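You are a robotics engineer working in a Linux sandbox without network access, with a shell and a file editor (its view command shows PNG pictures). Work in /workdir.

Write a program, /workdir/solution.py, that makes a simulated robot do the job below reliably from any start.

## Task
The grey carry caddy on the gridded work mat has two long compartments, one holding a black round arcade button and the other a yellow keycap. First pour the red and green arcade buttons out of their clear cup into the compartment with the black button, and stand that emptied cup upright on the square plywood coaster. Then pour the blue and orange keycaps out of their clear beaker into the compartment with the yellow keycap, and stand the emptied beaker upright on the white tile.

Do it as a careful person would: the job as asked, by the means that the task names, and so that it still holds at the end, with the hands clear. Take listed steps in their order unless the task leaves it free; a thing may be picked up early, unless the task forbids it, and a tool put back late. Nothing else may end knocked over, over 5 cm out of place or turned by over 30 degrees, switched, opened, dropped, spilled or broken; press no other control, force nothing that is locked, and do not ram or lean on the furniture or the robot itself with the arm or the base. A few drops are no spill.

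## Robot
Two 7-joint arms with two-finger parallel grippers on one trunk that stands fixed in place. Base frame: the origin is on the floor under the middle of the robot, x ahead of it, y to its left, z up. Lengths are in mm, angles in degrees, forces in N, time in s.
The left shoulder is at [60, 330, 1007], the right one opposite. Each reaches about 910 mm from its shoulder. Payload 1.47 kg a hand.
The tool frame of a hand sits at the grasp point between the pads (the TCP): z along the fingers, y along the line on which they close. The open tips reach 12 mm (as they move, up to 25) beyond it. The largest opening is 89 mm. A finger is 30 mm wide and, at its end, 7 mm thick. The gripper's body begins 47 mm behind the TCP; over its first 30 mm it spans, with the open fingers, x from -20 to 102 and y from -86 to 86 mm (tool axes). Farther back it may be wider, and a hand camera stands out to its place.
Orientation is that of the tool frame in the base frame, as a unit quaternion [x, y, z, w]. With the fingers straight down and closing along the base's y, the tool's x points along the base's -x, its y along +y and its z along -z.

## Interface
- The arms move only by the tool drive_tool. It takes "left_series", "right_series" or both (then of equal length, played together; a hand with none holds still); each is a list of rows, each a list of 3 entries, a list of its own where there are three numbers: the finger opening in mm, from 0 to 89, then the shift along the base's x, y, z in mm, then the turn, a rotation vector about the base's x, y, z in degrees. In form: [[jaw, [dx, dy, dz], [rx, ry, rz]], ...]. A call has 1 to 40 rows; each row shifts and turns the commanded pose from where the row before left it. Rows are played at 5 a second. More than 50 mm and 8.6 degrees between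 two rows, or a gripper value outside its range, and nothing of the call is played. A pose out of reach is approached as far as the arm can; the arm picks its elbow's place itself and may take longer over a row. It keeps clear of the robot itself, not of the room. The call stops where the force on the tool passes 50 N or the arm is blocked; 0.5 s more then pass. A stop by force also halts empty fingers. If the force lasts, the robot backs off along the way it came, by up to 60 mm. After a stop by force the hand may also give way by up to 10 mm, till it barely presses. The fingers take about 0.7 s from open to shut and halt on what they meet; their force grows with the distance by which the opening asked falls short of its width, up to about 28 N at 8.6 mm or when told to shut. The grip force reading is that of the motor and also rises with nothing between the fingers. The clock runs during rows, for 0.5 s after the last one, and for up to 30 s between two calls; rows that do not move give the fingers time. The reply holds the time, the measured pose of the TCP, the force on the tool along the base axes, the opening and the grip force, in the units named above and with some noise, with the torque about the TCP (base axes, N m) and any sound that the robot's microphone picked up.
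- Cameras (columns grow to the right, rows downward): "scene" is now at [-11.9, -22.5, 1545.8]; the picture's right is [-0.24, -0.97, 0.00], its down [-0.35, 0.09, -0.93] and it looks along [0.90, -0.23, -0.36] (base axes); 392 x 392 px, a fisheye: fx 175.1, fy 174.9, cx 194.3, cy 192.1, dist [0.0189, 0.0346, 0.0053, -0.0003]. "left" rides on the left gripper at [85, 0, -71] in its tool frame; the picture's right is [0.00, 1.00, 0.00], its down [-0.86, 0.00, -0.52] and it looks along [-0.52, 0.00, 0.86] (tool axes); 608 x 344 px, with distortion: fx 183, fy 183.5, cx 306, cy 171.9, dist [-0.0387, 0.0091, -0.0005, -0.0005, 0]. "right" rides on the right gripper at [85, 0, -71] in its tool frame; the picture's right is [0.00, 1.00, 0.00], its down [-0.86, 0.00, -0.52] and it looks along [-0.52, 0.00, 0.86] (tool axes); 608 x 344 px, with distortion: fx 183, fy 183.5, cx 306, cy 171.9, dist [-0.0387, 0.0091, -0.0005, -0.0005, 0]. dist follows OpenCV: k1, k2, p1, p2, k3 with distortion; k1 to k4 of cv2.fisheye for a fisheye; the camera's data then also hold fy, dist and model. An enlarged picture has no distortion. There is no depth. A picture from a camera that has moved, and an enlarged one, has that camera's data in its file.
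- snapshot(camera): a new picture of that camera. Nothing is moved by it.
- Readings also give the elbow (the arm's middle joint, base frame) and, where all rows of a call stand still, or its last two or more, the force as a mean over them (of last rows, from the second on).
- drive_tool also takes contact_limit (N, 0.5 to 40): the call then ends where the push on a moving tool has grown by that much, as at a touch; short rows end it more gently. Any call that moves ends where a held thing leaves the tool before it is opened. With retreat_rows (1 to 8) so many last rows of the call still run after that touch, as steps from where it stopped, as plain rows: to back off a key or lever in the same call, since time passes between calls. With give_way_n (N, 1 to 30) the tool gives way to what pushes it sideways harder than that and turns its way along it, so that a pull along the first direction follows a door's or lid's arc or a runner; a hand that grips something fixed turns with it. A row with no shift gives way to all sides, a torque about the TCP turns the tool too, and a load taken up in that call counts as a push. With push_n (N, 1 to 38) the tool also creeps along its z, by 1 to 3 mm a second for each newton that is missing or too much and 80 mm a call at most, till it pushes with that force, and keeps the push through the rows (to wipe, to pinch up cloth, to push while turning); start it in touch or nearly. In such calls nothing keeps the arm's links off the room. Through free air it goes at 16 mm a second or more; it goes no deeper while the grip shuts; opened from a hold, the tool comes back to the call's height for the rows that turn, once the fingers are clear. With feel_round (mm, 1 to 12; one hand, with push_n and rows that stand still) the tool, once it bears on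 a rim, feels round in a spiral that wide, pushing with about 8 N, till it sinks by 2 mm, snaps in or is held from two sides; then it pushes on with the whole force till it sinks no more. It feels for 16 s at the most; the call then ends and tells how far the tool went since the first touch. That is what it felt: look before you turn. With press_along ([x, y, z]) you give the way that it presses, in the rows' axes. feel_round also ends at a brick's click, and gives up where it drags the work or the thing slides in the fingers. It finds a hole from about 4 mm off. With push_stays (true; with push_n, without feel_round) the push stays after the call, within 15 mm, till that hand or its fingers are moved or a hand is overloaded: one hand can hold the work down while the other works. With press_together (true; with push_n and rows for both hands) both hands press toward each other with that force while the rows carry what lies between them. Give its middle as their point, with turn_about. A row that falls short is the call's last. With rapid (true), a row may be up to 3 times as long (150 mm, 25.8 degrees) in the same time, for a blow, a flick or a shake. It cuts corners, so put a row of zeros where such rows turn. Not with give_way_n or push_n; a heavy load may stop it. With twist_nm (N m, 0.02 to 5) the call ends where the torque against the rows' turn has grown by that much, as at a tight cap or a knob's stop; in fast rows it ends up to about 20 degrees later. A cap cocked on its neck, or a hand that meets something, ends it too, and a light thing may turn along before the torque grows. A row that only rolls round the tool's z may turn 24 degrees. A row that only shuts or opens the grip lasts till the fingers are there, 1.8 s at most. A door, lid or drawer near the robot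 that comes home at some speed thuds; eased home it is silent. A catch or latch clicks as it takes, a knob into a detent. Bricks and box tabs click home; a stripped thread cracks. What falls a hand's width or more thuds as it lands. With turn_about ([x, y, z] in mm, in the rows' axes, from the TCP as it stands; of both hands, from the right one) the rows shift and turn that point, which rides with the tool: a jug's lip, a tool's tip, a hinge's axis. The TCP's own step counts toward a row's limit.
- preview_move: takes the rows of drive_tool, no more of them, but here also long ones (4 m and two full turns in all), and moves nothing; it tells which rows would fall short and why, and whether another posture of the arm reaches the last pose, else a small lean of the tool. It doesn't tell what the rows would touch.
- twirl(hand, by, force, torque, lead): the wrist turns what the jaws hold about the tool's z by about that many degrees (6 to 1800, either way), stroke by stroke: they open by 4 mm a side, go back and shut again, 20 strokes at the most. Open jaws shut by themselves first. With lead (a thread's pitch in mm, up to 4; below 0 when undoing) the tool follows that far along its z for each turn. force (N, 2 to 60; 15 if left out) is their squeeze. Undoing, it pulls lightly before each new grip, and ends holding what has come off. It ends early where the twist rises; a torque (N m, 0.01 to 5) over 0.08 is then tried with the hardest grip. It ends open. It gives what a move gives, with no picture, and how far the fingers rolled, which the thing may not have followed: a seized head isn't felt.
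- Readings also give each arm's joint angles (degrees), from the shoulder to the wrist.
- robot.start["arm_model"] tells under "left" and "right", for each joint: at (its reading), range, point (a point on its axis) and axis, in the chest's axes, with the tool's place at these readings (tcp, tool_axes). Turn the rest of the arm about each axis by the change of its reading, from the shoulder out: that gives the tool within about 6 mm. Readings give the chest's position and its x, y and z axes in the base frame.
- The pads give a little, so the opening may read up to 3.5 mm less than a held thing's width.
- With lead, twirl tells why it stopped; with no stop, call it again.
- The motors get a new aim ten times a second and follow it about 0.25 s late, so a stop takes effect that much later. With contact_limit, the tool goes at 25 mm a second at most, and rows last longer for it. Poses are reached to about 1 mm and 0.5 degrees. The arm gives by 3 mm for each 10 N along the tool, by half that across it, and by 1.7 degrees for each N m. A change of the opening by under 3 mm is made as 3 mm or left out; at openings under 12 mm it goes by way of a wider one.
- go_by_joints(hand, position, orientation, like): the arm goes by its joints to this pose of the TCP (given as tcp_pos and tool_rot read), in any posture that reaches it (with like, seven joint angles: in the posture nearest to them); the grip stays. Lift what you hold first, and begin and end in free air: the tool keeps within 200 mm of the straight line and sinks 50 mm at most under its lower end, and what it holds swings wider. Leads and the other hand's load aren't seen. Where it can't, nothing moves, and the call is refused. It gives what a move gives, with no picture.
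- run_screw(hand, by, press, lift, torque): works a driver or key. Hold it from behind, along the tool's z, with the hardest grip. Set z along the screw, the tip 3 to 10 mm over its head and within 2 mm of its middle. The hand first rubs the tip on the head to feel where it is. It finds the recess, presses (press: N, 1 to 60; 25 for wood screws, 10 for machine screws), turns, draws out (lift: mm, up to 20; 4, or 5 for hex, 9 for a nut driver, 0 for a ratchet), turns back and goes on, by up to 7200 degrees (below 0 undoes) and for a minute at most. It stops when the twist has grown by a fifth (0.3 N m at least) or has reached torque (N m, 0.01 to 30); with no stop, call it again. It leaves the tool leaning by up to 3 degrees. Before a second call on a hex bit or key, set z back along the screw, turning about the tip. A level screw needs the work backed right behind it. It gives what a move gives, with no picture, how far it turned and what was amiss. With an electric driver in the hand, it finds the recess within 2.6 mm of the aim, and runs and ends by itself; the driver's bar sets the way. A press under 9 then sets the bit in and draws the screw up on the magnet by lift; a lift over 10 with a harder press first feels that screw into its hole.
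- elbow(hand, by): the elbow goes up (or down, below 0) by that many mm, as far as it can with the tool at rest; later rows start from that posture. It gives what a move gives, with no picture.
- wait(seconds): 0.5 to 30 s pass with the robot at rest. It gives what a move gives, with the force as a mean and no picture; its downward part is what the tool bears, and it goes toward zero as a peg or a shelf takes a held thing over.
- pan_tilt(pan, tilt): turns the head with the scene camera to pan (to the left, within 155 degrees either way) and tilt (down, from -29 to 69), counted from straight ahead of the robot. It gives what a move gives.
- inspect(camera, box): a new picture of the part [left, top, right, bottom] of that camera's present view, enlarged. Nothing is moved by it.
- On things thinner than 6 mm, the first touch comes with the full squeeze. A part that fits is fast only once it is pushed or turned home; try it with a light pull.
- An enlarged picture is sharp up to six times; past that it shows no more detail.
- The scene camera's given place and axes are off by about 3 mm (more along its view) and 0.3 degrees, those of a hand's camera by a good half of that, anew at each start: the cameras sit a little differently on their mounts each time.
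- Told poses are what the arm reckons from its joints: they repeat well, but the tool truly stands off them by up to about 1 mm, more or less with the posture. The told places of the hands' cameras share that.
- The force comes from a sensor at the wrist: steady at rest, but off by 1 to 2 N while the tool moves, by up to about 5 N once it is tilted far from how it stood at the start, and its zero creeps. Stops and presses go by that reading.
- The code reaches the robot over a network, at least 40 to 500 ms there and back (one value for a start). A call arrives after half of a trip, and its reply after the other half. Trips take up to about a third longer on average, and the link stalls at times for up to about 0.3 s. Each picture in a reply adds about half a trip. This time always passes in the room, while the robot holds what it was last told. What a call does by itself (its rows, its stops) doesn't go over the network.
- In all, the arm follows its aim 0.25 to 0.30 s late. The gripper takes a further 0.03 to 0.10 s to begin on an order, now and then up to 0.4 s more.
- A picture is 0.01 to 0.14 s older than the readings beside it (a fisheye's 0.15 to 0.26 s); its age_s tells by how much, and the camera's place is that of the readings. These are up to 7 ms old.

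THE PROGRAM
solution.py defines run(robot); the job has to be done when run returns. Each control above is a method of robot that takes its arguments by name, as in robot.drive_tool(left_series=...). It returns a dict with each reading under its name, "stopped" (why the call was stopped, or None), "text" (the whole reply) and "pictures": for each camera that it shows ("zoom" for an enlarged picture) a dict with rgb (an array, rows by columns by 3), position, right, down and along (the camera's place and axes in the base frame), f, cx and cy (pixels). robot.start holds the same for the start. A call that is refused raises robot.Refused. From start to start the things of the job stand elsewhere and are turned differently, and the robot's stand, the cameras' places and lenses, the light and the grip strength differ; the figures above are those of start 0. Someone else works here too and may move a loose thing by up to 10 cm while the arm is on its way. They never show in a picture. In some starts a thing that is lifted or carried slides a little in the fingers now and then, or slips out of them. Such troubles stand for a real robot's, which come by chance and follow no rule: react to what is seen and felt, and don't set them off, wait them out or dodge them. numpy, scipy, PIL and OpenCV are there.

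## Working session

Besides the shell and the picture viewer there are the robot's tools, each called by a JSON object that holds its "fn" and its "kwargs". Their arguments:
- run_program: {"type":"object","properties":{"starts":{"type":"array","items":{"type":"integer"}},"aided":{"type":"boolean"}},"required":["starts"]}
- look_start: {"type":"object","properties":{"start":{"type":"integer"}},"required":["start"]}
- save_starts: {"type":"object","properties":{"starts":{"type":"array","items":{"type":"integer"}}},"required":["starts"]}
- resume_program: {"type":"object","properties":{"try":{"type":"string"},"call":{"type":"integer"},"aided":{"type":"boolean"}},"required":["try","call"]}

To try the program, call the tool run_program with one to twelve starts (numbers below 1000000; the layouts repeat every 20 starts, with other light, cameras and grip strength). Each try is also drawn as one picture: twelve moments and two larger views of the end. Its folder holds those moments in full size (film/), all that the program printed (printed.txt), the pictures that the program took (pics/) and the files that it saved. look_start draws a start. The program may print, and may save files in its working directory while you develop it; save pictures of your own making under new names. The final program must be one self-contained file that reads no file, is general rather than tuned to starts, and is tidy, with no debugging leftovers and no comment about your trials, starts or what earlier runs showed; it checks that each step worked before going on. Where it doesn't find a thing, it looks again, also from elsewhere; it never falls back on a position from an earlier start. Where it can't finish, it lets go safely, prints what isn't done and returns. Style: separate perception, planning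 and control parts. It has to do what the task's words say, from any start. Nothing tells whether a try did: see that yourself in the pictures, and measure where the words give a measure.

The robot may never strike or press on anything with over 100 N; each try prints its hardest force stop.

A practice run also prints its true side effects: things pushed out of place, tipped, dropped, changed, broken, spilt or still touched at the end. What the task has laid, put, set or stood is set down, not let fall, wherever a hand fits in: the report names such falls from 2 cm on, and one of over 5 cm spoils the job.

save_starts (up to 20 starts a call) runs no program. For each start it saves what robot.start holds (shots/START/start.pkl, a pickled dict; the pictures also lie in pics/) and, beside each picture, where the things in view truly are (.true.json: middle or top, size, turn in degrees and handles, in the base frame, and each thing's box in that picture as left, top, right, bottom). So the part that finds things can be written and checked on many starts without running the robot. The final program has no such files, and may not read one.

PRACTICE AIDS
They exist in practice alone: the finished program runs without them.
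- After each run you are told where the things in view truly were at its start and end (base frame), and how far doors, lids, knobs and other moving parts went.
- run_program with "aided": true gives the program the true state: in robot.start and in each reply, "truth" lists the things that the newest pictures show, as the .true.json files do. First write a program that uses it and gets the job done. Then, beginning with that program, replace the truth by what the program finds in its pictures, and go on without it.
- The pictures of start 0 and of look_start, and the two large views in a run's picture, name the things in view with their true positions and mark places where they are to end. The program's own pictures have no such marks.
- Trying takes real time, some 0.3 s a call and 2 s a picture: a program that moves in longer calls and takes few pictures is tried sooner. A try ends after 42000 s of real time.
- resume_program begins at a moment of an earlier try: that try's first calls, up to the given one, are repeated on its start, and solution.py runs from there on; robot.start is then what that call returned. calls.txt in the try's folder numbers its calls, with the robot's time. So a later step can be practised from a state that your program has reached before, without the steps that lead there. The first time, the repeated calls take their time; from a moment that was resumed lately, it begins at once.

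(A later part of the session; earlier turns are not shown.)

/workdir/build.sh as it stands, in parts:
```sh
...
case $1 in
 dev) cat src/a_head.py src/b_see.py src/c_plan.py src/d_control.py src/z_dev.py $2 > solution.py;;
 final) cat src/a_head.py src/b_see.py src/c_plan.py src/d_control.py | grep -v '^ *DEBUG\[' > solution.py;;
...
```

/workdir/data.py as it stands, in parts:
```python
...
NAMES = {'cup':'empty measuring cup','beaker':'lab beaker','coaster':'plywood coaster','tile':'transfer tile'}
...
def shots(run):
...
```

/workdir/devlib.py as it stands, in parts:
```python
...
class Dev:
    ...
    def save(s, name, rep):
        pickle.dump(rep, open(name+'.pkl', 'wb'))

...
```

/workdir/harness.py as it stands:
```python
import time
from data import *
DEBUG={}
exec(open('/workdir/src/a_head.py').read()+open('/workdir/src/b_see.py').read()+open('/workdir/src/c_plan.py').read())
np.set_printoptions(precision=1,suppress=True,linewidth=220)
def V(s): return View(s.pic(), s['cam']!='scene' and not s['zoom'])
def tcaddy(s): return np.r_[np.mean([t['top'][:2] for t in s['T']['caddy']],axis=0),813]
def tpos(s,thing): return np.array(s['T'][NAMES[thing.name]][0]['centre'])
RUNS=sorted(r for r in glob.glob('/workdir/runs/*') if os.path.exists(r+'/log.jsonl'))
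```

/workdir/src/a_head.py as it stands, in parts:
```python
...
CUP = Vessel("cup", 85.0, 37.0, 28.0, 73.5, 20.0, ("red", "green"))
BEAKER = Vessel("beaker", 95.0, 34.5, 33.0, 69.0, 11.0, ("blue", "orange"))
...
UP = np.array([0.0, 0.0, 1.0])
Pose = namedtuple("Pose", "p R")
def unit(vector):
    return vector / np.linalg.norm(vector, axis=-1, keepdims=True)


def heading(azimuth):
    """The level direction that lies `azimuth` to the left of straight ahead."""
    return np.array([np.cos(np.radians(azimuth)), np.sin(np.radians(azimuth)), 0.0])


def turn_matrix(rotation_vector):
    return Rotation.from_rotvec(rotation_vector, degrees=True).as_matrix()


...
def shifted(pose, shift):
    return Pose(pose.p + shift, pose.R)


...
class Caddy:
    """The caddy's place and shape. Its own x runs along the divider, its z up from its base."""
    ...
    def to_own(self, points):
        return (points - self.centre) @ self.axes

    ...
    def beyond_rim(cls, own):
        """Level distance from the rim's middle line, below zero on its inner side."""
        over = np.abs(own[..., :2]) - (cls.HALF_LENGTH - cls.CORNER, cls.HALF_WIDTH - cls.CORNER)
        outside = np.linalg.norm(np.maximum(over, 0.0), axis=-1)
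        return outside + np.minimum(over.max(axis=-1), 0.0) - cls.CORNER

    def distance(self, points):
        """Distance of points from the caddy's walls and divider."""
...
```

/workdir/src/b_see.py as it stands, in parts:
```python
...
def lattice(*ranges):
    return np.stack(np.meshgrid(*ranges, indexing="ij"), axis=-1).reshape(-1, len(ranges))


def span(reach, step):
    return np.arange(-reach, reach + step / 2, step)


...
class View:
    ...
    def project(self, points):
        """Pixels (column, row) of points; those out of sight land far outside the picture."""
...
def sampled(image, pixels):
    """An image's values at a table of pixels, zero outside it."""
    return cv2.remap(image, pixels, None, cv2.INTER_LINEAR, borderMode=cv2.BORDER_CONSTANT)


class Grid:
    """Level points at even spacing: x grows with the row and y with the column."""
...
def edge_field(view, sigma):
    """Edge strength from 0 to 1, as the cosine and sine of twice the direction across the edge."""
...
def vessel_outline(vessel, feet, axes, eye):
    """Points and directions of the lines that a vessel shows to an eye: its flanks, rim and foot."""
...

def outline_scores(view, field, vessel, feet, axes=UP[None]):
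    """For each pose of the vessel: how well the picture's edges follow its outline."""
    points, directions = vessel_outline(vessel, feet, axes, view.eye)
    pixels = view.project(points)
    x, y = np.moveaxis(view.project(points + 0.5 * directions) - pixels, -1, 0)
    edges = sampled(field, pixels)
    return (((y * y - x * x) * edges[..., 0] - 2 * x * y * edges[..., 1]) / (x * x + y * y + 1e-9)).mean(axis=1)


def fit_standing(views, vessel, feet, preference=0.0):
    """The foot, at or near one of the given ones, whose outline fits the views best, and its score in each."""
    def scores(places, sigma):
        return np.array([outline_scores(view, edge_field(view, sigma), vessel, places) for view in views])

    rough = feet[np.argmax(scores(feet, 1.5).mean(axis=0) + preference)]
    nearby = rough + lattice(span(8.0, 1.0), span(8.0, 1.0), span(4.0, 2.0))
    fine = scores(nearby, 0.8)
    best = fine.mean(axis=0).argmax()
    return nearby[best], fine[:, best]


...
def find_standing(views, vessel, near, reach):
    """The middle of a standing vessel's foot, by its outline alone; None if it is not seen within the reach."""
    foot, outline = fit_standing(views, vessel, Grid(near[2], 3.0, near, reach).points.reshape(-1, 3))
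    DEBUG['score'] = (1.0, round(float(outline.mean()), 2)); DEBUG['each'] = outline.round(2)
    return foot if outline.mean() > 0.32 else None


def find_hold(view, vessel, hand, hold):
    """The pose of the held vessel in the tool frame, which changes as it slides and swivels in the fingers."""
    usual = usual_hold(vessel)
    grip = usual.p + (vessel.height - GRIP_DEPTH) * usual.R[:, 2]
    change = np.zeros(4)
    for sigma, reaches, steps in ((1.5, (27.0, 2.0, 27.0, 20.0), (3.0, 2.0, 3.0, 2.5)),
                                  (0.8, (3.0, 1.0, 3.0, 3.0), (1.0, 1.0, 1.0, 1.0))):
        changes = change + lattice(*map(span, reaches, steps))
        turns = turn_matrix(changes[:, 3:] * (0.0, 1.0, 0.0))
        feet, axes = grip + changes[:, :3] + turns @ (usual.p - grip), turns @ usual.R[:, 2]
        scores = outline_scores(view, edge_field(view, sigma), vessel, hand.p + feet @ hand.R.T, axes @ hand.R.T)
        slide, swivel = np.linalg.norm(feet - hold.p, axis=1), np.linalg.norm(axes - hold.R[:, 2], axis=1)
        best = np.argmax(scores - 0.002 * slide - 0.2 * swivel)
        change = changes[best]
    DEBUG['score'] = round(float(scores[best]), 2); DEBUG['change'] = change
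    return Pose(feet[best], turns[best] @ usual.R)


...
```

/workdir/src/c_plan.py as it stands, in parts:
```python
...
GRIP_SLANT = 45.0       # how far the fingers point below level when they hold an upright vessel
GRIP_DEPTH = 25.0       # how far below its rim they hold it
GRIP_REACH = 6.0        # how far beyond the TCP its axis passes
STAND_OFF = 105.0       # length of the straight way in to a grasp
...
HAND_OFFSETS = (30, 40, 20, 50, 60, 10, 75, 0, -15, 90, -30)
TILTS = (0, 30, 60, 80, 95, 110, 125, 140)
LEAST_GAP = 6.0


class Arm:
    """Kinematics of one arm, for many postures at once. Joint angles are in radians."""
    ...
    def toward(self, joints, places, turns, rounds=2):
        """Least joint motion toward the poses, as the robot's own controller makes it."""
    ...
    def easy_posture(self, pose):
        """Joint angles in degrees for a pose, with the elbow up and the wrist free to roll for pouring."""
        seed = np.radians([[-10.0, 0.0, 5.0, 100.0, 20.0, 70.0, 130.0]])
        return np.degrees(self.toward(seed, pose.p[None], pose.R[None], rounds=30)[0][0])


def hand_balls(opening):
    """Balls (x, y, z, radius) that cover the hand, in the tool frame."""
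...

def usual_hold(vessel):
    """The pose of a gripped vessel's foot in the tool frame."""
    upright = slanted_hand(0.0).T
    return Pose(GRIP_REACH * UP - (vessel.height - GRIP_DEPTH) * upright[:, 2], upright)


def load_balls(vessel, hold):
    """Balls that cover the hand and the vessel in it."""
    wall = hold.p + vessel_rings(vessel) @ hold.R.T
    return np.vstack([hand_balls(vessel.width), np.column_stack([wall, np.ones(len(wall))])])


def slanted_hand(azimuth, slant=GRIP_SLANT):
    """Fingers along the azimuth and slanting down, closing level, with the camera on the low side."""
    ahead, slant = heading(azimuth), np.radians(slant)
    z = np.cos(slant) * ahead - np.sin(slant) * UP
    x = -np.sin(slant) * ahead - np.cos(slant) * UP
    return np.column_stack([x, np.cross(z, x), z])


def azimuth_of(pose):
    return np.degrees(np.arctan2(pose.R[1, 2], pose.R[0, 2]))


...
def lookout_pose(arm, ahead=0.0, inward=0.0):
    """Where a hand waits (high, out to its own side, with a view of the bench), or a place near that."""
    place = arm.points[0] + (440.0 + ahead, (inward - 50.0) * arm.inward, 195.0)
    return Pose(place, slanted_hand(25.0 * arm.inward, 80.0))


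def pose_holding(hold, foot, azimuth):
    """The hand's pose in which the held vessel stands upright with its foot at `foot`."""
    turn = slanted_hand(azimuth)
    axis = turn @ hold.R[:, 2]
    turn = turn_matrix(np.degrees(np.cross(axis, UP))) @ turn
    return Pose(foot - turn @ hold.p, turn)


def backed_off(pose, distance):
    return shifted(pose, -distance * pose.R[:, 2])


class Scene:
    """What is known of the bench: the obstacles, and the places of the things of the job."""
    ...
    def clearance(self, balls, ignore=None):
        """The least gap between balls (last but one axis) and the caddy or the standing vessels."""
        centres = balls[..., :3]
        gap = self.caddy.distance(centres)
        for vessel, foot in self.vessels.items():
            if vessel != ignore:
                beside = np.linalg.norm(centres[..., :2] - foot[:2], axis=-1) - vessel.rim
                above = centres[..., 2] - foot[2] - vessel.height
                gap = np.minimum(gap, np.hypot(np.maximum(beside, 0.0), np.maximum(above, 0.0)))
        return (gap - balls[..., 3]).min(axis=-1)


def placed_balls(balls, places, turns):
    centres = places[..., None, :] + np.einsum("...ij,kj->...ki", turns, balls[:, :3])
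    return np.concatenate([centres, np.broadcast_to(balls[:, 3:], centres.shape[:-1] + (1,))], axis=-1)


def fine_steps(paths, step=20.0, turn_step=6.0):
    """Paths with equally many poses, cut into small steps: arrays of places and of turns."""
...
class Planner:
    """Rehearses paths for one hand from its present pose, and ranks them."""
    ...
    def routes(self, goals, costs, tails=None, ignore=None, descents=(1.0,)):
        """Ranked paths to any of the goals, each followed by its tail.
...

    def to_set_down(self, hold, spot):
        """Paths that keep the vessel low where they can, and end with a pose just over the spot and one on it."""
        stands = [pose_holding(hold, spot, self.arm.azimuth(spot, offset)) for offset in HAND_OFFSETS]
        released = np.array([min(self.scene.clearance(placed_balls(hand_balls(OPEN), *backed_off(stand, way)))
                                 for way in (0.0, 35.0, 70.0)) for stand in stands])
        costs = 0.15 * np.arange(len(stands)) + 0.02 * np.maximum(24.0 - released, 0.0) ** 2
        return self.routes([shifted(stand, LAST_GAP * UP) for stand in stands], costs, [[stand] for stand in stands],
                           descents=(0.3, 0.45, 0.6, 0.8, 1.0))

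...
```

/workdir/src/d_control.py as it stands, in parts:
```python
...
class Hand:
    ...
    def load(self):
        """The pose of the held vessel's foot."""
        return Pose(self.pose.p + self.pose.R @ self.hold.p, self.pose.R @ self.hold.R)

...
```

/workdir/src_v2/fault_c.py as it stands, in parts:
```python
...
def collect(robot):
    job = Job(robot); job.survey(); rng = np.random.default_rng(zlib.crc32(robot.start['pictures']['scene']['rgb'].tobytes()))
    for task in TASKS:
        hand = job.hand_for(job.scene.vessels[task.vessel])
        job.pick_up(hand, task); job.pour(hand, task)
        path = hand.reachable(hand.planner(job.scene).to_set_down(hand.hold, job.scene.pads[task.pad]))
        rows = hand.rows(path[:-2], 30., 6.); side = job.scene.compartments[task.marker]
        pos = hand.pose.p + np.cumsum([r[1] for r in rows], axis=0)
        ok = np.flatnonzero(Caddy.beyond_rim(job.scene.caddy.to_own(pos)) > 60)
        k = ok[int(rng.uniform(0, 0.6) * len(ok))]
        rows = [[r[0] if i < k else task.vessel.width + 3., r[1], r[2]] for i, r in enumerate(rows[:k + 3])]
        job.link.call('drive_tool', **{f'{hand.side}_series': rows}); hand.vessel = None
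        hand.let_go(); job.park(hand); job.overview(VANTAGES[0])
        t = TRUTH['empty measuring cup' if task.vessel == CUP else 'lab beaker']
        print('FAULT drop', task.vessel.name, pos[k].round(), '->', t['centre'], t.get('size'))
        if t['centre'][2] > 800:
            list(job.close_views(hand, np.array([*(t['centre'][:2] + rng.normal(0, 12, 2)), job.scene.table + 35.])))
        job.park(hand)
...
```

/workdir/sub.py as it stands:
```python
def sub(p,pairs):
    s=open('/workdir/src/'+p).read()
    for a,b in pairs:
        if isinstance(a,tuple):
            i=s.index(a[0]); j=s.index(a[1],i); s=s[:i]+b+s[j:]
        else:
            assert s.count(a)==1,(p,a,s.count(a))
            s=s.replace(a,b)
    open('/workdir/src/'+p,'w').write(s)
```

```bash
cd /workdir && python3 - <<'E'
from sub import sub
sub('b_see.py',[
("def find_hold(", '''def find_lying(views, vessel, near, reach):
    """The foot and the axis of a vessel that lies on its side; None if it is not seen within the reach."""
    def fits(middles, azimuths, fields):
        for azimuth in azimuths:
            axis = unit(heading(azimuth) + (vessel.rim - vessel.foot) / vessel.height * UP)
            feet = middles - vessel.height / 2 * axis
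            scores = np.mean([outline_scores(view, field, vessel, feet, axis[None])
                              for view, field in zip(views, fields)], axis=0)
            yield scores.max(), azimuth, middles[scores.argmax()], feet[scores.argmax()], axis

    rough, fine = ([edge_field(view, sigma) for view in views] for sigma in (1.8, 0.8))
    middles = Grid(near[2] + (vessel.rim + vessel.foot) / 2, 5.0, near, reach).points.reshape(-1, 3)
    _, azimuth, middle, _, _ = max(fits(middles, np.arange(0.0, 360.0, 10.0), rough))
    azimuths = azimuth + np.concatenate([span(8.0, 2.0), span(8.0, 2.0) + 180.0])
    found = list(fits(middle + lattice(span(9.0, 1.5), span(9.0, 1.5), span(4.0, 2.0)), azimuths, fine))
    score, _, _, foot, axis = max(found)
    DEBUG['score'] = (round(float(max(found[:9])[0]), 3), round(float(max(found[9:])[0]), 3)); DEBUG['az'] = max(found)[1] % 360
    return (foot, axis) if score > 0.3 else None


def find_hold('''),
])
E
cat > /tmp/tl.py <<'E'
import sys; sys.path.insert(0,'/workdir')
from harness import *
import cv2
tiles=[]
for r in RUNS:
    if any(k in r for k in sys.argv[1:]):
        sh=[s for s in shots(r) if 'close_views' in s['stack'] and 'confirm_standing' not in s['stack']]
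        groups=[]
        for s in sh:
            if groups and len(groups[-1])<(3 if s['cam']=='left' and groups[-1][0]['n']+12>=0 and any(b['n']-a['n']>6 for a,b in zip(groups[-1],groups[-1][1:])) else 4) and groups[-1][-1]['cam']==s['cam'] and s['n']-groups[-1][-1]['n']<13: groups[-1].append(s)
            else: groups.append([s])
        for g in groups:
            v=CUP if g[0]['cam']=='right' else BEAKER; t=g[-1]['T'][NAMES[v.name]][0]; c=np.array(t['centre'])
            views=[V(s) for s in g]; near=np.r_[c[:2]+(30,-40),813.]; t0=time.time()
            f=find_lying(views,v,near,140.); d=dict(DEBUG); t1=time.time()-t0
            find_standing(views,v,near,140.)
            print(r[14:],g[0]['n'],len(g),v.name,t['yaw'],t['tilt'],d,None if f is None else f[0]+f[1]*v.height/2-c,'standing',DEBUG['score'][1],f'{t1:.1f}s')
            if f is not None:
                row=[]
                for w in (views+views)[:4]:
                    im=np.clip(w.rgb,0,255).astype(np.uint8); px=w.project(vessel_outline(v,f[0][None],f[1][None],w.eye)[0])[0]; m=px.mean(0)
                    M=np.array([[2,0,100-2*m[0]],[0,2,100-2*m[1]]]); im=cv2.warpAffine(im,M,(200,200),flags=cv2.INTER_CUBIC)
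                    p=w.project((f[0]+f[1]*v.height)[None])[0]@M[:,:2].T+M[:,2]; cv2.circle(im,tuple(p.astype(int).tolist()),2,(0,255,0),-1); row.append(im)
                tiles.append(np.hstack(row))
if len(tiles)%2: tiles.append(tiles[0]*0)
Image.fromarray(np.vstack([np.hstack(tiles[k:k+2]) for k in range(0,len(tiles),2)])).save('/workdir/view/a.png')
E
python3 /tmp/tl.py /013 017_start62
```

```text
013_start40 55 4 cup -127.0 85 {'score': (0.515, 0.27), 'az': np.float64(104.0)} [-3.  -1.5  0.5] standing 0.18 6.6s
013_start40 105 3 beaker -61.0 89 {'score': (0.404, 0.385), 'az': np.float64(208.0), 'each': array([0.1, 0.2, 0.2, 0.2], dtype=float32)} [ 1.5  0.  -1.2] standing 0.17 5.3s
013_start44 49 4 cup -49.0 85 {'score': (0.515, 0.198), 'az': np.float64(224.0), 'each': array([0.1, 0.2, 0.2], dtype=float32)} [ 0.  -1.5  0.5] standing 0.14 6.6s
013_start44 99 3 beaker 60.0 89 {'score': (0.428, 0.393), 'az': np.float64(332.0), 'each': array([ 0.2, -0.1,  0.1,  0.3], dtype=float32)} [-1.5 -1.5 -5.2] standing 0.17 5.4s
013_start48 85 3 beaker 56.0 89 {'score': (0.362, 0.353), 'az': np.float64(326.0), 'each': array([0.2, 0.2, 0.1], dtype=float32)} [ 1.5  0.  -1.2] standing 0.11 5.3s
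013_start50 49 4 cup -77.0 85 {'score': (0.51, 0.251), 'az': np.float64(16.0), 'each': array([0.2, 0.1, 0.1], dtype=float32)} [0.  1.5 2.5] standing 0.2 7.1s
013_start50 99 3 beaker 14.0 0 {'score': (0.21, 0.18), 'az': np.float64(346.0), 'each': array([0.1, 0.5, 0.1, 0.1], dtype=float32)} None standing 0.46 5.4s
013_start52 49 4 cup -128.0 85 {'score': (0.546, 0.217), 'az': np.float64(138.0), 'each': array([0.5, 0.4, 0.4], dtype=float32)} [-1.5  1.5 -1.5] standing 0.17 7.2s
017_start62 101 3 beaker -97.0 90 {'score': (0.425, 0.412), 'az': np.float64(352.0), 'each': array([ 0.2,  0.3,  0.2, -0. ], dtype=float32)} [-5.  -1.5 -2.2] standing 0.12 4.9s
017_start62 118 3 beaker -97.0 90 {'score': (0.446, 0.417), 'az': np.float64(352.0), 'each': array([0.1, 0.1, 0.1], dtype=float32)} [-3.5  0.  -4.2] standing 0.16 5.3s
017_start62 135 4 beaker -97.0 90 {'score': (0.389, 0.375), 'az': np.float64(172.0), 'each': array([0.2, 0.2, 0.1], dtype=float32)} [-1.5 -1.5 -2.2] standing 0.19 6.5s
```

View /workdir/view/a.png

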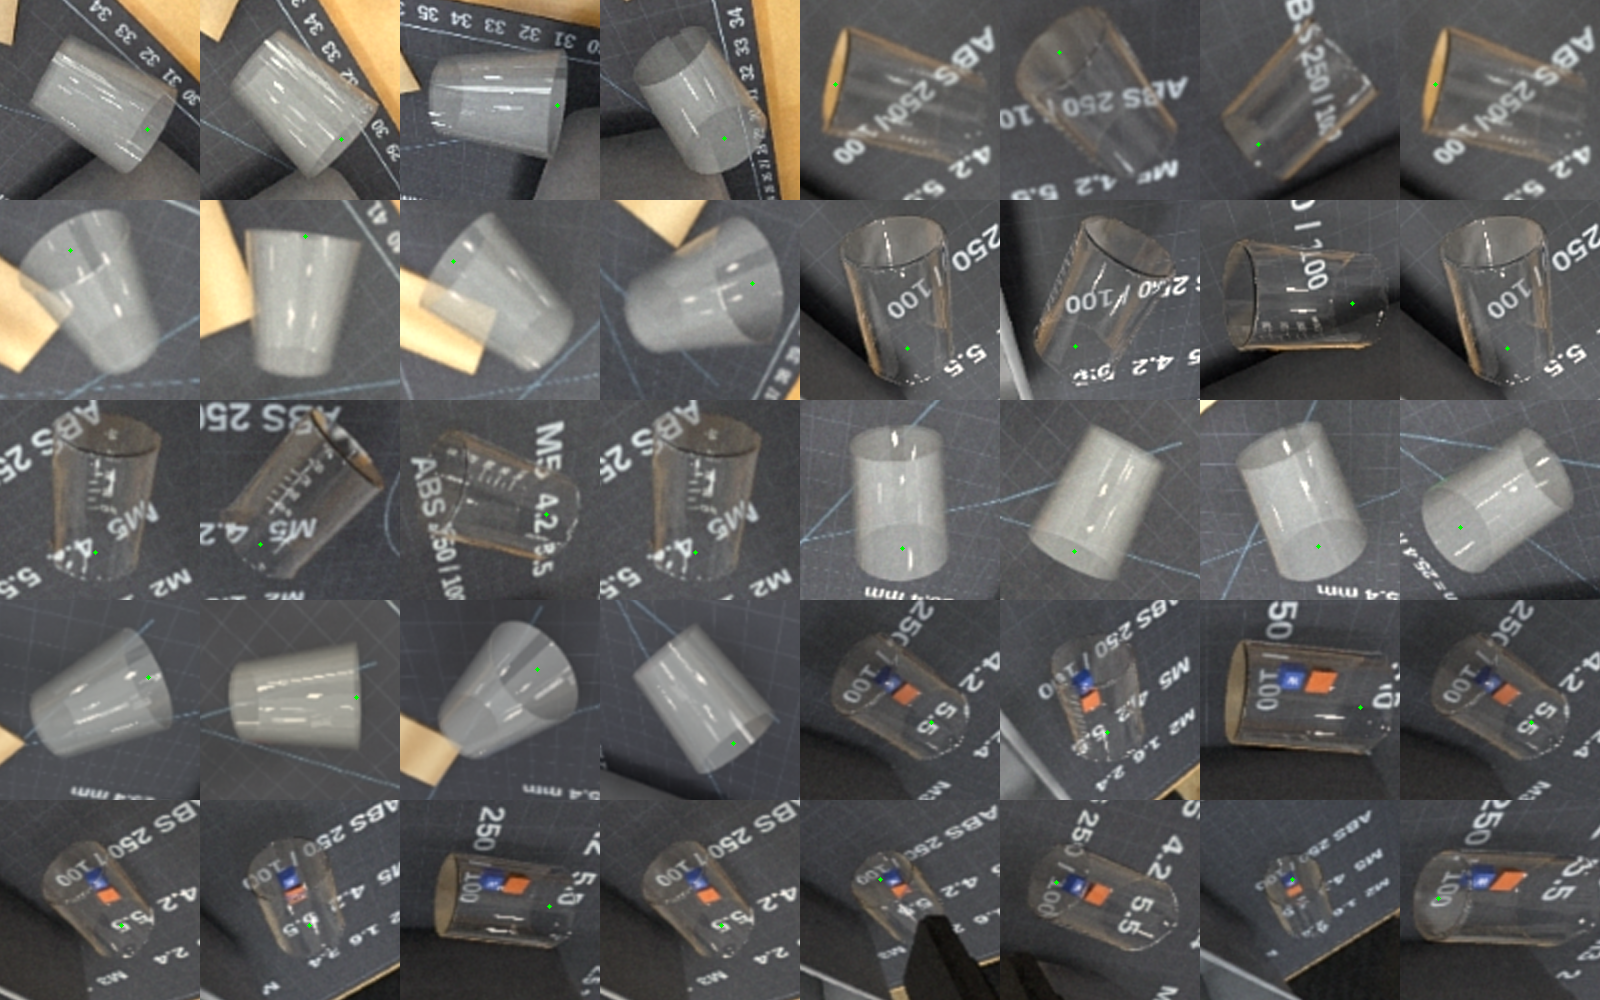

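```bash
cd /workdir && cat > /tmp/tl2.py <<'E'
import sys,pickle; sys.path.insert(0,'/workdir')
from harness import *
G=[]
for r in RUNS:
    if any(k in r for k in ('/013','017_start62')):
        sh=[s for s in shots(r) if 'close_views' in s['stack'] and 'confirm_standing' not in s['stack'] and s['cam']=='left']
        for k in ([sh] if len(sh)==3 else [sh[:3],sh[3:6],sh[6:]] if sh else []): G.append(k)
TR={'40':28,'44':332,'48':326,'62':352}
for g in G:
    key=g[0]['run'][-2:]
    if key not in TR: continue
    t=g[-1]['T']['lab beaker'][0]; c=np.array(t['centre']); views=[V(s) for s in g]
    f=find_lying(views,BEAKER,np.r_[c[:2],813.],20.); mid=f[0]+f[1]*47.5; a=f[1]*np.sign(f[1]@heading(TR[key]))
    b1=np.cross(a,UP); ang=np.linspace(0,2*np.pi,48,endpoint=False)[:,None]
    print(key)
    for rad in (30,33,35,37):
        out=[]
        for u in np.r_[np.arange(-53,-38,2.),np.arange(39,54,2.)]:
            P=mid+u*a+rad*(np.cos(ang)*b1+np.sin(ang)*UP); D=-np.sin(ang)*b1+np.cos(ang)*UP; sc=[]
            for w in views:
                px=w.project(P[None]); x,y=np.moveaxis(w.project((P+.5*D)[None])-px,-1,0); e=sampled(edge_field(w,.8),px)
                sc.append((((y*y-x*x)*e[...,0]-2*x*y*e[...,1])/(x*x+y*y+1e-9)).mean())
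            out.append(int(100*np.mean(sc)))
        print('  r',rad,'foot',out[:8],'mouth',out[8:])
E
python3 /tmp/tl2.py
```

```text
40
  r 30 foot [25, 37, 40, 29, 17, 8, 0, -4] mouth [-2, 6, 16, 26, 25, 15, 8, 5]
  r 33 foot [19, 35, 41, 35, 20, 7, 1, -1] mouth [-7, 3, 16, 27, 29, 21, 12, 5]
  r 35 foot [14, 30, 38, 34, 20, 7, 2, -1] mouth [-6, 1, 13, 23, 26, 19, 10, 4]
  r 37 foot [11, 22, 30, 27, 17, 7, 1, -1] mouth [-5, -1, 7, 16, 18, 13, 7, 3]
44
  r 30 foot [-6, 1, 24, 44, 44, 33, 15, -3] mouth [2, 4, 7, 8, 10, 11, 10, 10]
  r 33 foot [-9, 0, 27, 47, 50, 37, 13, -2] mouth [0, 0, 5, 10, 16, 22, 24, 21]
  r 35 foot [-8, 4, 23, 40, 45, 33, 13, 0] mouth [1, 1, 6, 13, 19, 24, 25, 22]
  r 37 foot [-3, 8, 16, 27, 34, 26, 13, 1] mouth [3, 6, 9, 13, 18, 20, 20, 18]
48
  r 30 foot [7, 23, 31, 28, 18, 6, 0, -3] mouth [-9, -8, -3, 2, 7, 14, 21, 24]
  r 33 foot [6, 25, 38, 37, 18, 0, 0, 1] mouth [-7, -4, 3, 13, 21, 24, 21, 18]
  r 35 foot [6, 22, 33, 32, 14, 0, 0, 0] mouth [-2, 1, 8, 16, 21, 21, 16, 11]
  r 37 foot [6, 17, 25, 23, 9, 0, -3, -1] mouth [1, 5, 10, 13, 14, 12, 8, 6]
62
  r 30 foot [10, 17, 27, 38, 40, 33, 21, 14] mouth [4, 7, 8, 8, 7, 8, 9, 10]
  r 33 foot [5, 8, 24, 40, 43, 39, 29, 16] mouth [5, 6, 10, 14, 19, 22, 22, 18]
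  r 35 foot [2, 4, 17, 31, 37, 36, 28, 16] mouth [4, 7, 11, 17, 24, 27, 24, 20]
  r 37 foot [1, 1, 8, 18, 27, 30, 24, 15] mouth [4, 8, 12, 18, 23, 24, 21, 18]
62
  r 30 foot [8, 20, 34, 44, 44, 33, 18, 7] mouth [3, 5, 6, 7, 9, 11, 12, 12]
  r 33 foot [-1, 12, 32, 44, 46, 40, 30, 16] mouth [1, 4, 8, 14, 20, 23, 21, 17]
  r 35 foot [-2, 9, 23, 34, 38, 36, 29, 17] mouth [3, 7, 13, 20, 25, 26, 24, 20]
  r 37 foot [0, 7, 15, 22, 27, 28, 23, 15] mouth [7, 11, 17, 21, 23, 22, 22, 19]
62
  r 30 foot [29, 31, 29, 24, 20, 17, 14, 13] mouth [12, 13, 14, 14, 15, 16, 16, 16]
  r 33 foot [25, 31, 34, 34, 28, 20, 14, 12] mouth [10, 13, 18, 23, 25, 24, 25, 24]
  r 35 foot [18, 25, 31, 32, 28, 22, 16, 14] mouth [11, 15, 19, 22, 25, 28, 27, 24]
  r 37 foot [9, 15, 21, 23, 24, 22, 19, 15] mouth [12, 15, 17, 19, 22, 23, 21, 19]
```

```bash
cd /workdir && python3 - <<'E'
from sub import sub
sub('b_see.py',[
(("def outline_scores(","def fit_standing("), '''def outline_scores(view, field, vessel, feet, axes=UP[None], foot_stress=0.0):
    """For each pose of the vessel: how well the picture's edges follow its outline, with a stress on the foot's end."""
    points, directions = vessel_outline(vessel, feet, axes, view.eye)
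    pixels = view.project(points)
    x, y = np.moveaxis(view.project(points + 0.5 * directions) - pixels, -1, 0)
    edges = sampled(field, pixels)
    follows = ((y * y - x * x) * edges[..., 0] - 2 * x * y * edges[..., 1]) / (x * x + y * y + 1e-9)
    levels = (points[0] - feet[0]) @ axes[0] / vessel.height
    return np.average(follows, axis=1, weights=1.0 + foot_stress * (1.0 - 2.0 * levels))


'''),
(("def find_lying(","def find_hold("), '''def find_lying(views, vessel, near, reach):
    """The pose of the foot of a vessel on its side, with x downward; None if it is not seen within the reach.

    Its ends are told apart by the taper, and by the thick foot showing more clearly than the thin rim.
    """
    def best_fit(middles, azimuths, sigma):
        fields, fits = [edge_field(view, sigma) for view in views], []
        for azimuth in azimuths:
            turn = turn_matrix(azimuth * UP) @ turn_matrix((0.0, 90.0 - taper, 0.0))
            feet = middles - vessel.height / 2 * turn[:, 2]
            scores = np.mean([outline_scores(view, field, vessel, feet, turn.T[2:], 0.7)
                              for view, field in zip(views, fields)], axis=0)
            fits.append((scores.max(), azimuth, middles[scores.argmax()], Pose(feet[scores.argmax()], turn)))
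        DEBUG['score'] = (1.0, round(float(max(fits)[0]), 2)); DEBUG['both'] = [round(float(max(f)[0]), 2) for f in (fits[:9], fits[9:])]; DEBUG['az'] = float(max(fits)[1] % 360)
        return max(fits)

    taper = np.degrees(np.arctan((vessel.rim - vessel.foot) / vessel.height))
    grid = Grid(near[2] + (vessel.rim + vessel.foot) / 2, 5.0, near, reach)
    _, azimuth, middle, _ = best_fit(grid.points.reshape(-1, 3), np.arange(0.0, 360.0, 10.0), 1.8)
    score, _, _, pose = best_fit(middle + lattice(span(9.0, 1.5), span(9.0, 1.5), span(4.0, 2.0)),
                                 azimuth + lattice((0.0, 180.0), span(8.0, 2.0)).sum(axis=1), 0.8)
    return pose if score > 0.3 else None


'''),
])
s=open('/tmp/tl.py').read()
s=s.replace("d=dict(DEBUG); t1","d=dict(DEBUG); d.pop('each',0); f=f and (f.p,f.R[:,2]); t1")
open('/tmp/tl.py','w').write(s)
E
python3 /tmp/tl.py /013 017_start62
```

```text
013_start40 55 4 cup -127.0 85 {'score': (1.0, 0.54), 'both': [0.54, 0.34], 'az': 104.0} [-3.  -1.5  0.5] standing 0.18 6.9s
013_start40 105 3 beaker -61.0 89 {'score': (1.0, 0.44), 'both': [0.44, 0.38], 'az': 26.0} [-1.5 -1.5 -1.2] standing 0.17 5.3s
013_start44 49 4 cup -49.0 85 {'score': (1.0, 0.53), 'both': [0.53, 0.26], 'az': 224.0} [ 1.5 -1.5  0.5] standing 0.14 7.2s
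013_start44 99 3 beaker 60.0 89 {'score': (1.0, 0.5), 'both': [0.5, 0.35], 'az': 332.0} [-1.5 -1.5 -5.2] standing 0.17 5.2s
013_start48 85 3 beaker 56.0 89 {'score': (1.0, 0.39), 'both': [0.39, 0.35], 'az': 326.0} [ 1.5  0.  -1.2] standing 0.11 5.9s
013_start50 49 4 cup -77.0 85 {'score': (1.0, 0.5), 'both': [0.5, 0.31], 'az': 16.0} [0.  2.  2.5] standing 0.2 6.7s
013_start50 99 3 beaker 14.0 0 {'score': (1.0, 0.31), 'both': [0.31, 0.06], 'az': 348.0} [ -90.5 -135.5  -17.2] standing 0.46 5.0s
013_start52 49 4 cup -128.0 85 {'score': (1.0, 0.55), 'both': [0.55, 0.31], 'az': 138.0} [-1.5  0.  -1.5] standing 0.17 6.5s
017_start62 101 3 beaker -97.0 90 {'score': (1.0, 0.46), 'both': [0.46, 0.38], 'az': 352.0} [-5.   0.  -2.2] standing 0.12 5.3s
017_start62 118 3 beaker -97.0 90 {'score': (1.0, 0.49), 'both': [0.49, 0.37], 'az': 352.0} [-3.5  0.  -4.2] standing 0.16 5.5s
017_start62 135 4 beaker -97.0 90 {'score': (1.0, 0.38), 'both': [0.38, 0.37], 'az': 350.0} [-3.5 -1.5 -4.2] standing 0.19 6.7s
```

```bash
cd /workdir && python3 - <<'E'
from sub import sub
sub('b_see.py',[
("def find_lying(views, vessel, near, reach):","def find_lying(views, vessel, caddy, near, reach):"),
("""    grid = Grid(near[2] + (vessel.rim + vessel.foot) / 2, 5.0, near, reach)
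    _, azimuth, middle, _ = best_fit(grid.points.reshape(-1, 3), np.arange(0.0, 360.0, 10.0), 1.8)
""","""    points = Grid(caddy.centre[2] + (vessel.rim + vessel.foot) / 2, 5.0, near, reach).points
    beside_caddy = points[Caddy.beyond_rim(caddy.to_own(points)) > 20.0]
    if not len(beside_caddy):
        return None
    _, azimuth, middle, _ = best_fit(beside_caddy, np.arange(0.0, 360.0, 10.0), 1.8)
"""),
("return pose if score > 0.3 else None","return pose if score > 0.33 else None"),
])
sub('c_plan.py',[
(("def usual_hold(","def load_balls("),'''def usual_hold(vessel, slant=GRIP_SLANT, roll=0.0):
    """The pose of a gripped vessel's foot in the tool frame; a roll of 180 puts the camera on the high side."""
    upright = (slanted_hand(0.0, slant) @ turn_matrix(roll * UP)).T
    return Pose(GRIP_REACH * UP - (vessel.height - GRIP_DEPTH) * upright[:, 2], upright)


'''),
("def slanted_hand(azimuth, slant=GRIP_SLANT):","def slanted_hand(azimuth, slant):"),
(("def pose_holding(","def backed_off("),'''def pose_holding(hold, foot, azimuth, frame=np.eye(3)):
    """The hand's pose that has the vessel's foot at `foot` and its axis along the frame's z, upright by default."""
    turn = frame @ turn_matrix(azimuth * UP) @ hold.R.T
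    return Pose(foot - turn @ hold.p, turn)


'''),
('''        """The least gap between balls (last but one axis) and the caddy or the standing vessels."""
        centres = balls[..., :3]
        gap = self.caddy.distance(centres)
''','''        """The least gap from balls (last but one axis) to the caddy and the vessels; for big ones, to the bench too."""
        centres, radii = balls[..., :3], balls[..., 3]
        gap = np.minimum(self.caddy.distance(centres), np.where(radii > 10.0, centres[..., 2] - self.table, np.inf))
'''),
("        return (gap - balls[..., 3]).min(axis=-1)","        return (gap - radii).min(axis=-1)"),
("    def to_set_down(",'''    def to_lying_grasp(self, vessel, lying, spot):
        """Paths that end with the stand-off pose, the grasp, a lifted pose and one that has the vessel upright."""
        goals, costs, tails = [], [], []
        for (slant, roll), spin, offset in itertools.product(RIGHTING_HOLDS, span(18.0, 9.0), (30.0, -10.0, 70.0)):
            hold = usual_hold(vessel, slant, roll)
            grasp = pose_holding(hold, lying.p, spin, lying.R)
            upright = pose_holding(hold, spot + RIGHTING_HEIGHT * UP, self.arm.azimuth(spot, offset))
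            goals.append(backed_off(grasp, STAND_OFF))
            costs.append(0.1 * abs(spin) + 0.03 * (GRIP_SLANT - slant))
            tails.append([grasp, shifted(grasp, 60.0 * UP), upright])
        return self.routes(goals, costs, tails, ignore=vessel)

    def to_upright(self, hold, spot):
        """Paths that turn the vessel upright, high over the spot."""
        azimuths = [self.arm.azimuth(spot, offset) for offset in HAND_OFFSETS]
        goals = [pose_holding(hold, spot + RIGHTING_HEIGHT * UP, azimuth) for azimuth in azimuths]
        return self.routes(goals, 0.05 * np.arange(len(goals)))

    def to_set_down('''),
("LEAST_GAP = 6.0\n","""LEAST_GAP = 6.0
RIGHTING_HOLDS = ((45.0, 0.0), (45.0, 180.0), (30.0, 180.0), (15.0, 180.0), (0.0, 180.0))   # slant and roll
RIGHTING_HEIGHT = 70.0
"""),
])
E
cat > /tmp/tr.py <<'E'
import sys,pickle,json,time
exec(open('/workdir/src/a_head.py').read()+open('/workdir/src/b_see.py').read()+open('/workdir/src/c_plan.py').read())
np.set_printoptions(precision=0, suppress=True, linewidth=200)
rng=np.random.default_rng(int(sys.argv[1]))
def sim(arm,q,pose,path):
    P,R=fine_steps([[pose]+path]); q=np.radians(q)[None]; tr=[];m=0
    for k in range(P.shape[1]):
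        q,e,_=arm.toward(q,P[:,k],R[:,k]); tr.append(q[0]); m=max(m,e[0])
    tr=np.array(tr); room=np.degrees(np.minimum(tr-arm.low,arm.high-tr)).min()
    return np.degrees(q[0]),room,m,P[0],R[0]
good=[]
for s in range(20):
    st=pickle.load(open(f'/workdir/shots/{s}/start.pkl','rb')); T={}
    for c in('left','right','scene'):
        for t in json.load(open(f'/workdir/shots/{s}/pics/000_{c}.true.json'))['things']: T.setdefault(t['name'],[]).append(t)
    sc=Scene(); sc.table=813.; ys=sorted({t['top'][1] for t in T['caddy']}); sc.caddy=Caddy([T['caddy'][0]['top'][0],np.mean(ys),813],0)
    for h,v,n in (('right',CUP,'empty measuring cup'),('left',BEAKER,'lab beaker')):
        arm=Arm(st,h); o=np.r_[T[n][0]['centre'][:2],813.]; t0=time.time()
        while True:
            c=o+np.r_[rng.normal(0,70,2),34]; az=rng.uniform(0,360); a=heading(az)
            if min(Caddy.beyond_rim(sc.caddy.to_own(c+a*u)) for u in(-30,30))>28: break
        R=turn_matrix(az*UP)@turn_matrix((0,90-(6 if v is CUP else 1),0)); L=Pose(c-R[:,2]*v.height/2,R)
        pose=lookout_pose(arm); q=arm.easy_posture(pose); nxt=Pose(pose.p,pose.R@turn_matrix(-q[6]*UP)); q,*_=sim(arm,q,pose,[nxt]); pose=nxt
        paths=Planner(arm,sc,pose,q,hand_balls(89)).to_lying_grasp(v,L,o)
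        out=f'{s} {h[0]} at{c[:2]} az{az-arm.azimuth(c):.0f} wall{Caddy.beyond_rim(sc.caddy.to_own(c)):.0f}'
        if not paths: print(out,'NONE'); good.append(0); continue
        p=paths[0]; g=p[-3]; hold=Pose(p[-1].R.T@(o+RIGHTING_HEIGHT*UP-p[-1].p),(turn_matrix(-azimuth_of(p[-1])*UP)@p[-1].R).T)
        q,r1,m1,_,_=sim(arm,q,pose,p[:-1]); B=load_balls(v,hold); pose=p[-2]
        out+=f' slant{np.degrees(np.arcsin(-hold.R[2,2])):.0f} cam{np.sign(hold.R[0,2]):.0f} spin{np.degrees(np.arcsin(g.R[2,1])):.0f} room{r1:.0f} miss{m1:.0f}'
        ok=r1>0 and m1<5
        for nm,f in (('up',lambda P:P.to_upright(hold,o)),('down',lambda P:P.to_set_down(hold,o))):
            pp=f(Planner(arm,sc,pose,q,B))
            if not pp: out+=' '+nm+' NONE'; ok=0; break
            q,r,m,P_,R_=sim(arm,q,pose,pp[0]); pose=pp[0][-1]; b=placed_balls(B,P_,R_)
            out+=f' | {nm} room{r:.0f} miss{m:.0f} gap{sc.clearance(b).min():.0f} low{(b[...,2]-b[...,3]).min()-813:.0f} axz{(R_@hold.R[:,2])[:,2].min():.2f}'; ok&=r>0 and m<5
        good.append(ok); print(out,'' if ok else 'BAD',f'{time.time()-t0:.0f}s')
print(np.mean(good)*100)
E
python3 /tmp/tr.py 0
```

```text
0 r at[ 775. -339.] az15 wall163 slant-0 cam1 spin9 room48 miss1 | up room46 miss6 gap81 low48 axz0.17 | down room39 miss0 gap15 low-1 axz1.00 BAD 1s
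0 l at[786. 173.] az341 wall97 slant-0 cam1 spin9 room-166 miss89 | up room-164 miss71 gap38 low43 axz0.09 | down room-89 miss51 gap25 low-1 axz1.00 BAD 1s
1 r at[ 708. -264.] az190 wall87 slant45 cam-1 spin-9 room51 miss2 | up room51 miss0 gap40 low52 axz0.12 | down room51 miss1 gap37 low-1 axz1.00  1s
1 l at[541. 166.] az20 wall91 slant45 cam-1 spin-18 room-110 miss58 | up room-13 miss1 gap41 low44 axz0.08 | down room54 miss2 gap47 low-1 axz1.00 BAD 1s
2 r at[ 492. -484.] az282 wall180 slant45 cam1 spin-0 room70 miss1 | up room69 miss0 gap90 low51 axz0.13 | down room65 miss1 gap73 low-1 axz1.00  1s
2 l at[617.  33.] az223 wall96 slant-0 cam1 spin-18 room-112 miss0 | up room-42 miss1 gap41 low44 axz0.08 | down room-25 miss1 gap25 low-1 axz1.00 BAD 1s
3 r at[ 682. -157.] az-5 wall81 slant-0 cam1 spin-18 room78 miss0 | up room43 miss1 gap27 low49 axz0.17 | down room27 miss3 gap15 low-1 axz1.00  1s
3 l at[762. 263.] az238 wall88 NONE
4 r at[ 718. -201.] az348 wall147 slant-0 cam1 spin0 room68 miss1 | up room51 miss3 gap81 low49 axz0.16 | down room47 miss0 gap15 low-1 axz1.00  1s
4 l at[603. 300.] az237 wall102 slant-0 cam1 spin-18 room-111 miss1 | up room-47 miss1 gap41 low43 axz0.09 | down room-41 miss2 gap25 low-1 axz1.00 BAD 1s
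5 r at[ 504. -295.] az44 wall168 slant30 cam1 spin-0 room73 miss1 | up room48 miss2 gap52 low47 axz0.19 | down room35 miss2 gap63 low-1 axz1.00  1s
5 l at[626. 275.] az117 wall150 slant45 cam1 spin-18 room-109 miss0 | up room50 miss0 gap75 low48 axz0.02 | down room49 miss0 gap83 low-1 axz1.00 BAD 1s
6 r at[ 529. -289.] az331 wall163 slant30 cam1 spin-0 room78 miss1 | up room46 miss0 gap110 low49 axz0.15 | down room34 miss2 gap63 low-1 axz1.00  1s
6 l at[682. 315.] az142 wall189 slant15 cam1 spin-18 room-109 miss0 | up room29 miss1 gap44 low45 axz0.04 | down room9 miss2 gap33 low-1 axz1.00 BAD 1s
7 r at[ 633. -302.] az222 wall51 slant45 cam1 spin-0 room50 miss1 | up room57 miss0 gap-1 low53 axz0.11 | down room62 miss1 gap73 low-1 axz1.00  1s
7 l at[794. 228.] az291 wall227 slant-0 cam1 spin-9 room-126 miss4 | up room-121 miss14 gap95 low42 axz0.11 | down room-75 miss4 gap25 low-1 axz1.00 BAD 1s
8 r at[ 570. -225.] az10 wall154 slant15 cam1 spin-0 room82 miss0 | up room35 miss3 gap80 low47 axz0.19 | down room27 miss5 gap44 low-1 axz1.00 BAD 1s
8 l at[578. 343.] az161 wall162 slant-0 cam1 spin-18 room-108 miss0 | up room20 miss1 gap13 low69 axz0.02 | down room4 miss2 gap18 low-1 axz1.00 BAD 1s
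9 r at[ 754. -359.] az21 wall236 slant-0 cam1 spin0 room54 miss1 | up room51 miss2 gap85 low48 axz0.17 | down room47 miss0 gap15 low-1 axz1.00  1s
9 l at[687. 182.] az46 wall53 slant45 cam-1 spin-18 room-110 miss92 | up room-40 miss63 gap-0 low45 axz0.06 | down room-12 miss0 gap47 low-1 axz1.00 BAD 1s
10 r at[ 620. -324.] az241 wall130 slant45 cam1 spin-0 room64 miss1 | up room61 miss0 gap75 low52 axz0.12 | down room61 miss1 gap73 low-1 axz1.00  1s
10 l at[779. 285.] az135 wall227 slant30 cam1 spin-9 room-109 miss1 | up room52 miss1 gap88 low49 axz0.02 | down room52 miss1 gap73 low-1 axz1.00 BAD 1s
11 r at[ 551. -455.] az348 wall159 slant30 cam1 spin-0 room54 miss2 | up room54 miss3 gap72 low47 axz0.19 | down room54 miss4 gap63 low-1 axz1.00  1s
11 l at[788.  38.] az202 wall91 slant15 cam1 spin-18 room-112 miss1 | up room-52 miss10 gap41 low46 axz0.06 | down room-47 miss3 gap54 low-1 axz1.00 BAD 1s
12 r at[ 609. -265.] az266 wall88 slant45 cam1 spin-0 room80 miss0 | up room69 miss0 gap38 low51 axz0.13 | down room61 miss1 gap73 low-1 axz1.00  1s
12 l at[808. 223.] az291 wall148 slant-0 cam1 spin-9 room-126 miss36 | up room-115 miss16 gap65 low42 axz0.11 | down room-64 miss4 gap25 low-1 axz1.00 BAD 1s
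13 r at[ 671. -356.] az258 wall230 slant45 cam1 spin-0 room82 miss0 | up room74 miss0 gap88 low53 axz0.11 | down room71 miss2 gap73 low-1 axz1.00  1s
13 l at[754. 301.] az265 wall175 slant-0 cam1 spin-18 room-114 miss0 | up room-92 miss2 gap81 low42 axz0.11 | down room-72 miss11 gap25 low-1 axz1.00 BAD 1s
14 r at[ 602. -345.] az7 wall35 NONE
14 l at[778.  47.] az366 wall104 slant45 cam-1 spin-18 room-112 miss312 | up room-29 miss267 gap43 low43 axz0.09 | down room63 miss2 gap47 low-1 axz1.00 BAD 1s
15 r at[ 601. -258.] az313 wall81 slant30 cam1 spin-0 room56 miss1 | up room47 miss1 gap32 low50 axz0.14 | down room35 miss2 gap63 low-1 axz1.00  1s
15 l at[632. 279.] az101 wall204 slant45 cam-1 spin-18 room-111 miss1 | up room-39 miss0 gap82 low49 axz0.03 | down room52 miss1 gap47 low-1 axz1.00 BAD 1s
16 r at[ 580. -304.] az332 wall92 slant30 cam1 spin-0 room53 miss2 | up room54 miss0 gap46 low49 axz0.15 | down room39 miss2 gap63 low-1 axz1.00  1s
16 l at[618. 218.] az232 wall178 slant-0 cam1 spin-18 room-111 miss1 | up room-44 miss1 gap95 low43 axz0.09 | down room-36 miss1 gap25 low-1 axz1.00 BAD 1s
17 r at[ 682. -462.] az18 wall194 slant-0 cam1 spin0 room80 miss1 | up room42 miss1 gap85 low48 axz0.17 | down room27 miss3 gap15 low-1 axz1.00  1s
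17 l at[663. 133.] az353 wall149 slant45 cam-1 spin-18 room-110 miss203 | up room-7 miss147 gap75 low42 axz0.11 | down room23 miss9 gap47 low-1 axz1.00 BAD 1s
18 r at[602. -84.] az-0 wall55 NONE
18 l at[727. 439.] az339 wall215 slant45 cam-1 spin18 room-110 miss228 | up room-7 miss153 gap78 low42 axz0.11 | down room16 miss15 gap47 low-1 axz1.00 BAD 1s
19 r at[ 664. -394.] az93 wall148 slant-0 cam1 spin0 room76 miss0 | up room35 miss1 gap79 low48 axz0.19 | down room22 miss2 gap15 low-1 axz1.00  1s
19 l at[609.  87.] az69 wall81 slant45 cam-1 spin-18 room-111 miss2 | up room-39 miss0 gap22 low47 axz0.04 | down room57 miss3 gap47 low-1 axz1.00 BAD 1s
40.0
```

```bash
cd /workdir && python3 - <<'E'
import json,glob
for r in sorted(glob.glob('runs/01[457]*/log.jsonl'))[:6]:
    o=[]
    for l in open(r):
        d=json.loads(l)
        if d['call']=='go_by_joints': h=d['args']['hand']; o.append((h[0],[round(x) for x in d['args']['like']][6],[round(x) for x in d[h+'_joint angles']]))
    print(o[2:6])
E
```

```text
[('r', 146, [-12, -9, 2, 90, 6, 91, 146]), ('r', 146, [-11, -9, 1, 90, 6, 91, 146]), ('l', 146, [-13, -9, 3, 90, 6, 91, 146]), ('l', 146, [-12, -9, 2, 90, 6, 91, 145])]
[('r', 146, [-7, -9, -2, 91, 5, 90, 146]), ('r', 146, [-11, -9, 1, 90, 6, 91, 146]), ('l', 146, [-8, -10, -1, 91, 6, 90, 146]), ('l', 146, [-8, -9, -2, 90, 6, 90, 146])]
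[('r', 146, [-12, -9, 2, 90, 6, 91, 146]), ('r', 146, [-13, -9, 3, 90, 6, 91, 146]), ('r', 146, [-13, -9, 3, 90, 6, 91, 146]), ('r', 146, [-12, -9, 2, 90, 6, 90, 146])]
[('r', 146, [-7, -9, -3, 90, 5, 91, 146]), ('r', 146, [-10, -9, 1, 90, 6, 90, 146]), ('r', 146, [-7, -9, -2, 91, 5, 90, 146]), ('r', 146, [-12, -9, 2, 91, 6, 90, 146])]
[('r', 146, [-12, -9, 2, 90, 6, 90, 146]), ('r', 146, [-11, -9, 1, 90, 6, 91, 146]), ('r', 146, [-12, -9, 2, 90, 6, 91, 145]), ('r', 146, [-11, -9, 1, 90, 6, 91, 146])]
[('r', 146, [-8, -9, -2, 90, 5, 91, 146]), ('r', 146, [-17, -9, 6, 90, 7, 91, 145]), ('r', 146, [-12, -9, 2, 90, 6, 91, 146]), ('r', 146, [-12, -9, 2, 90, 6, 90, 146])]
```

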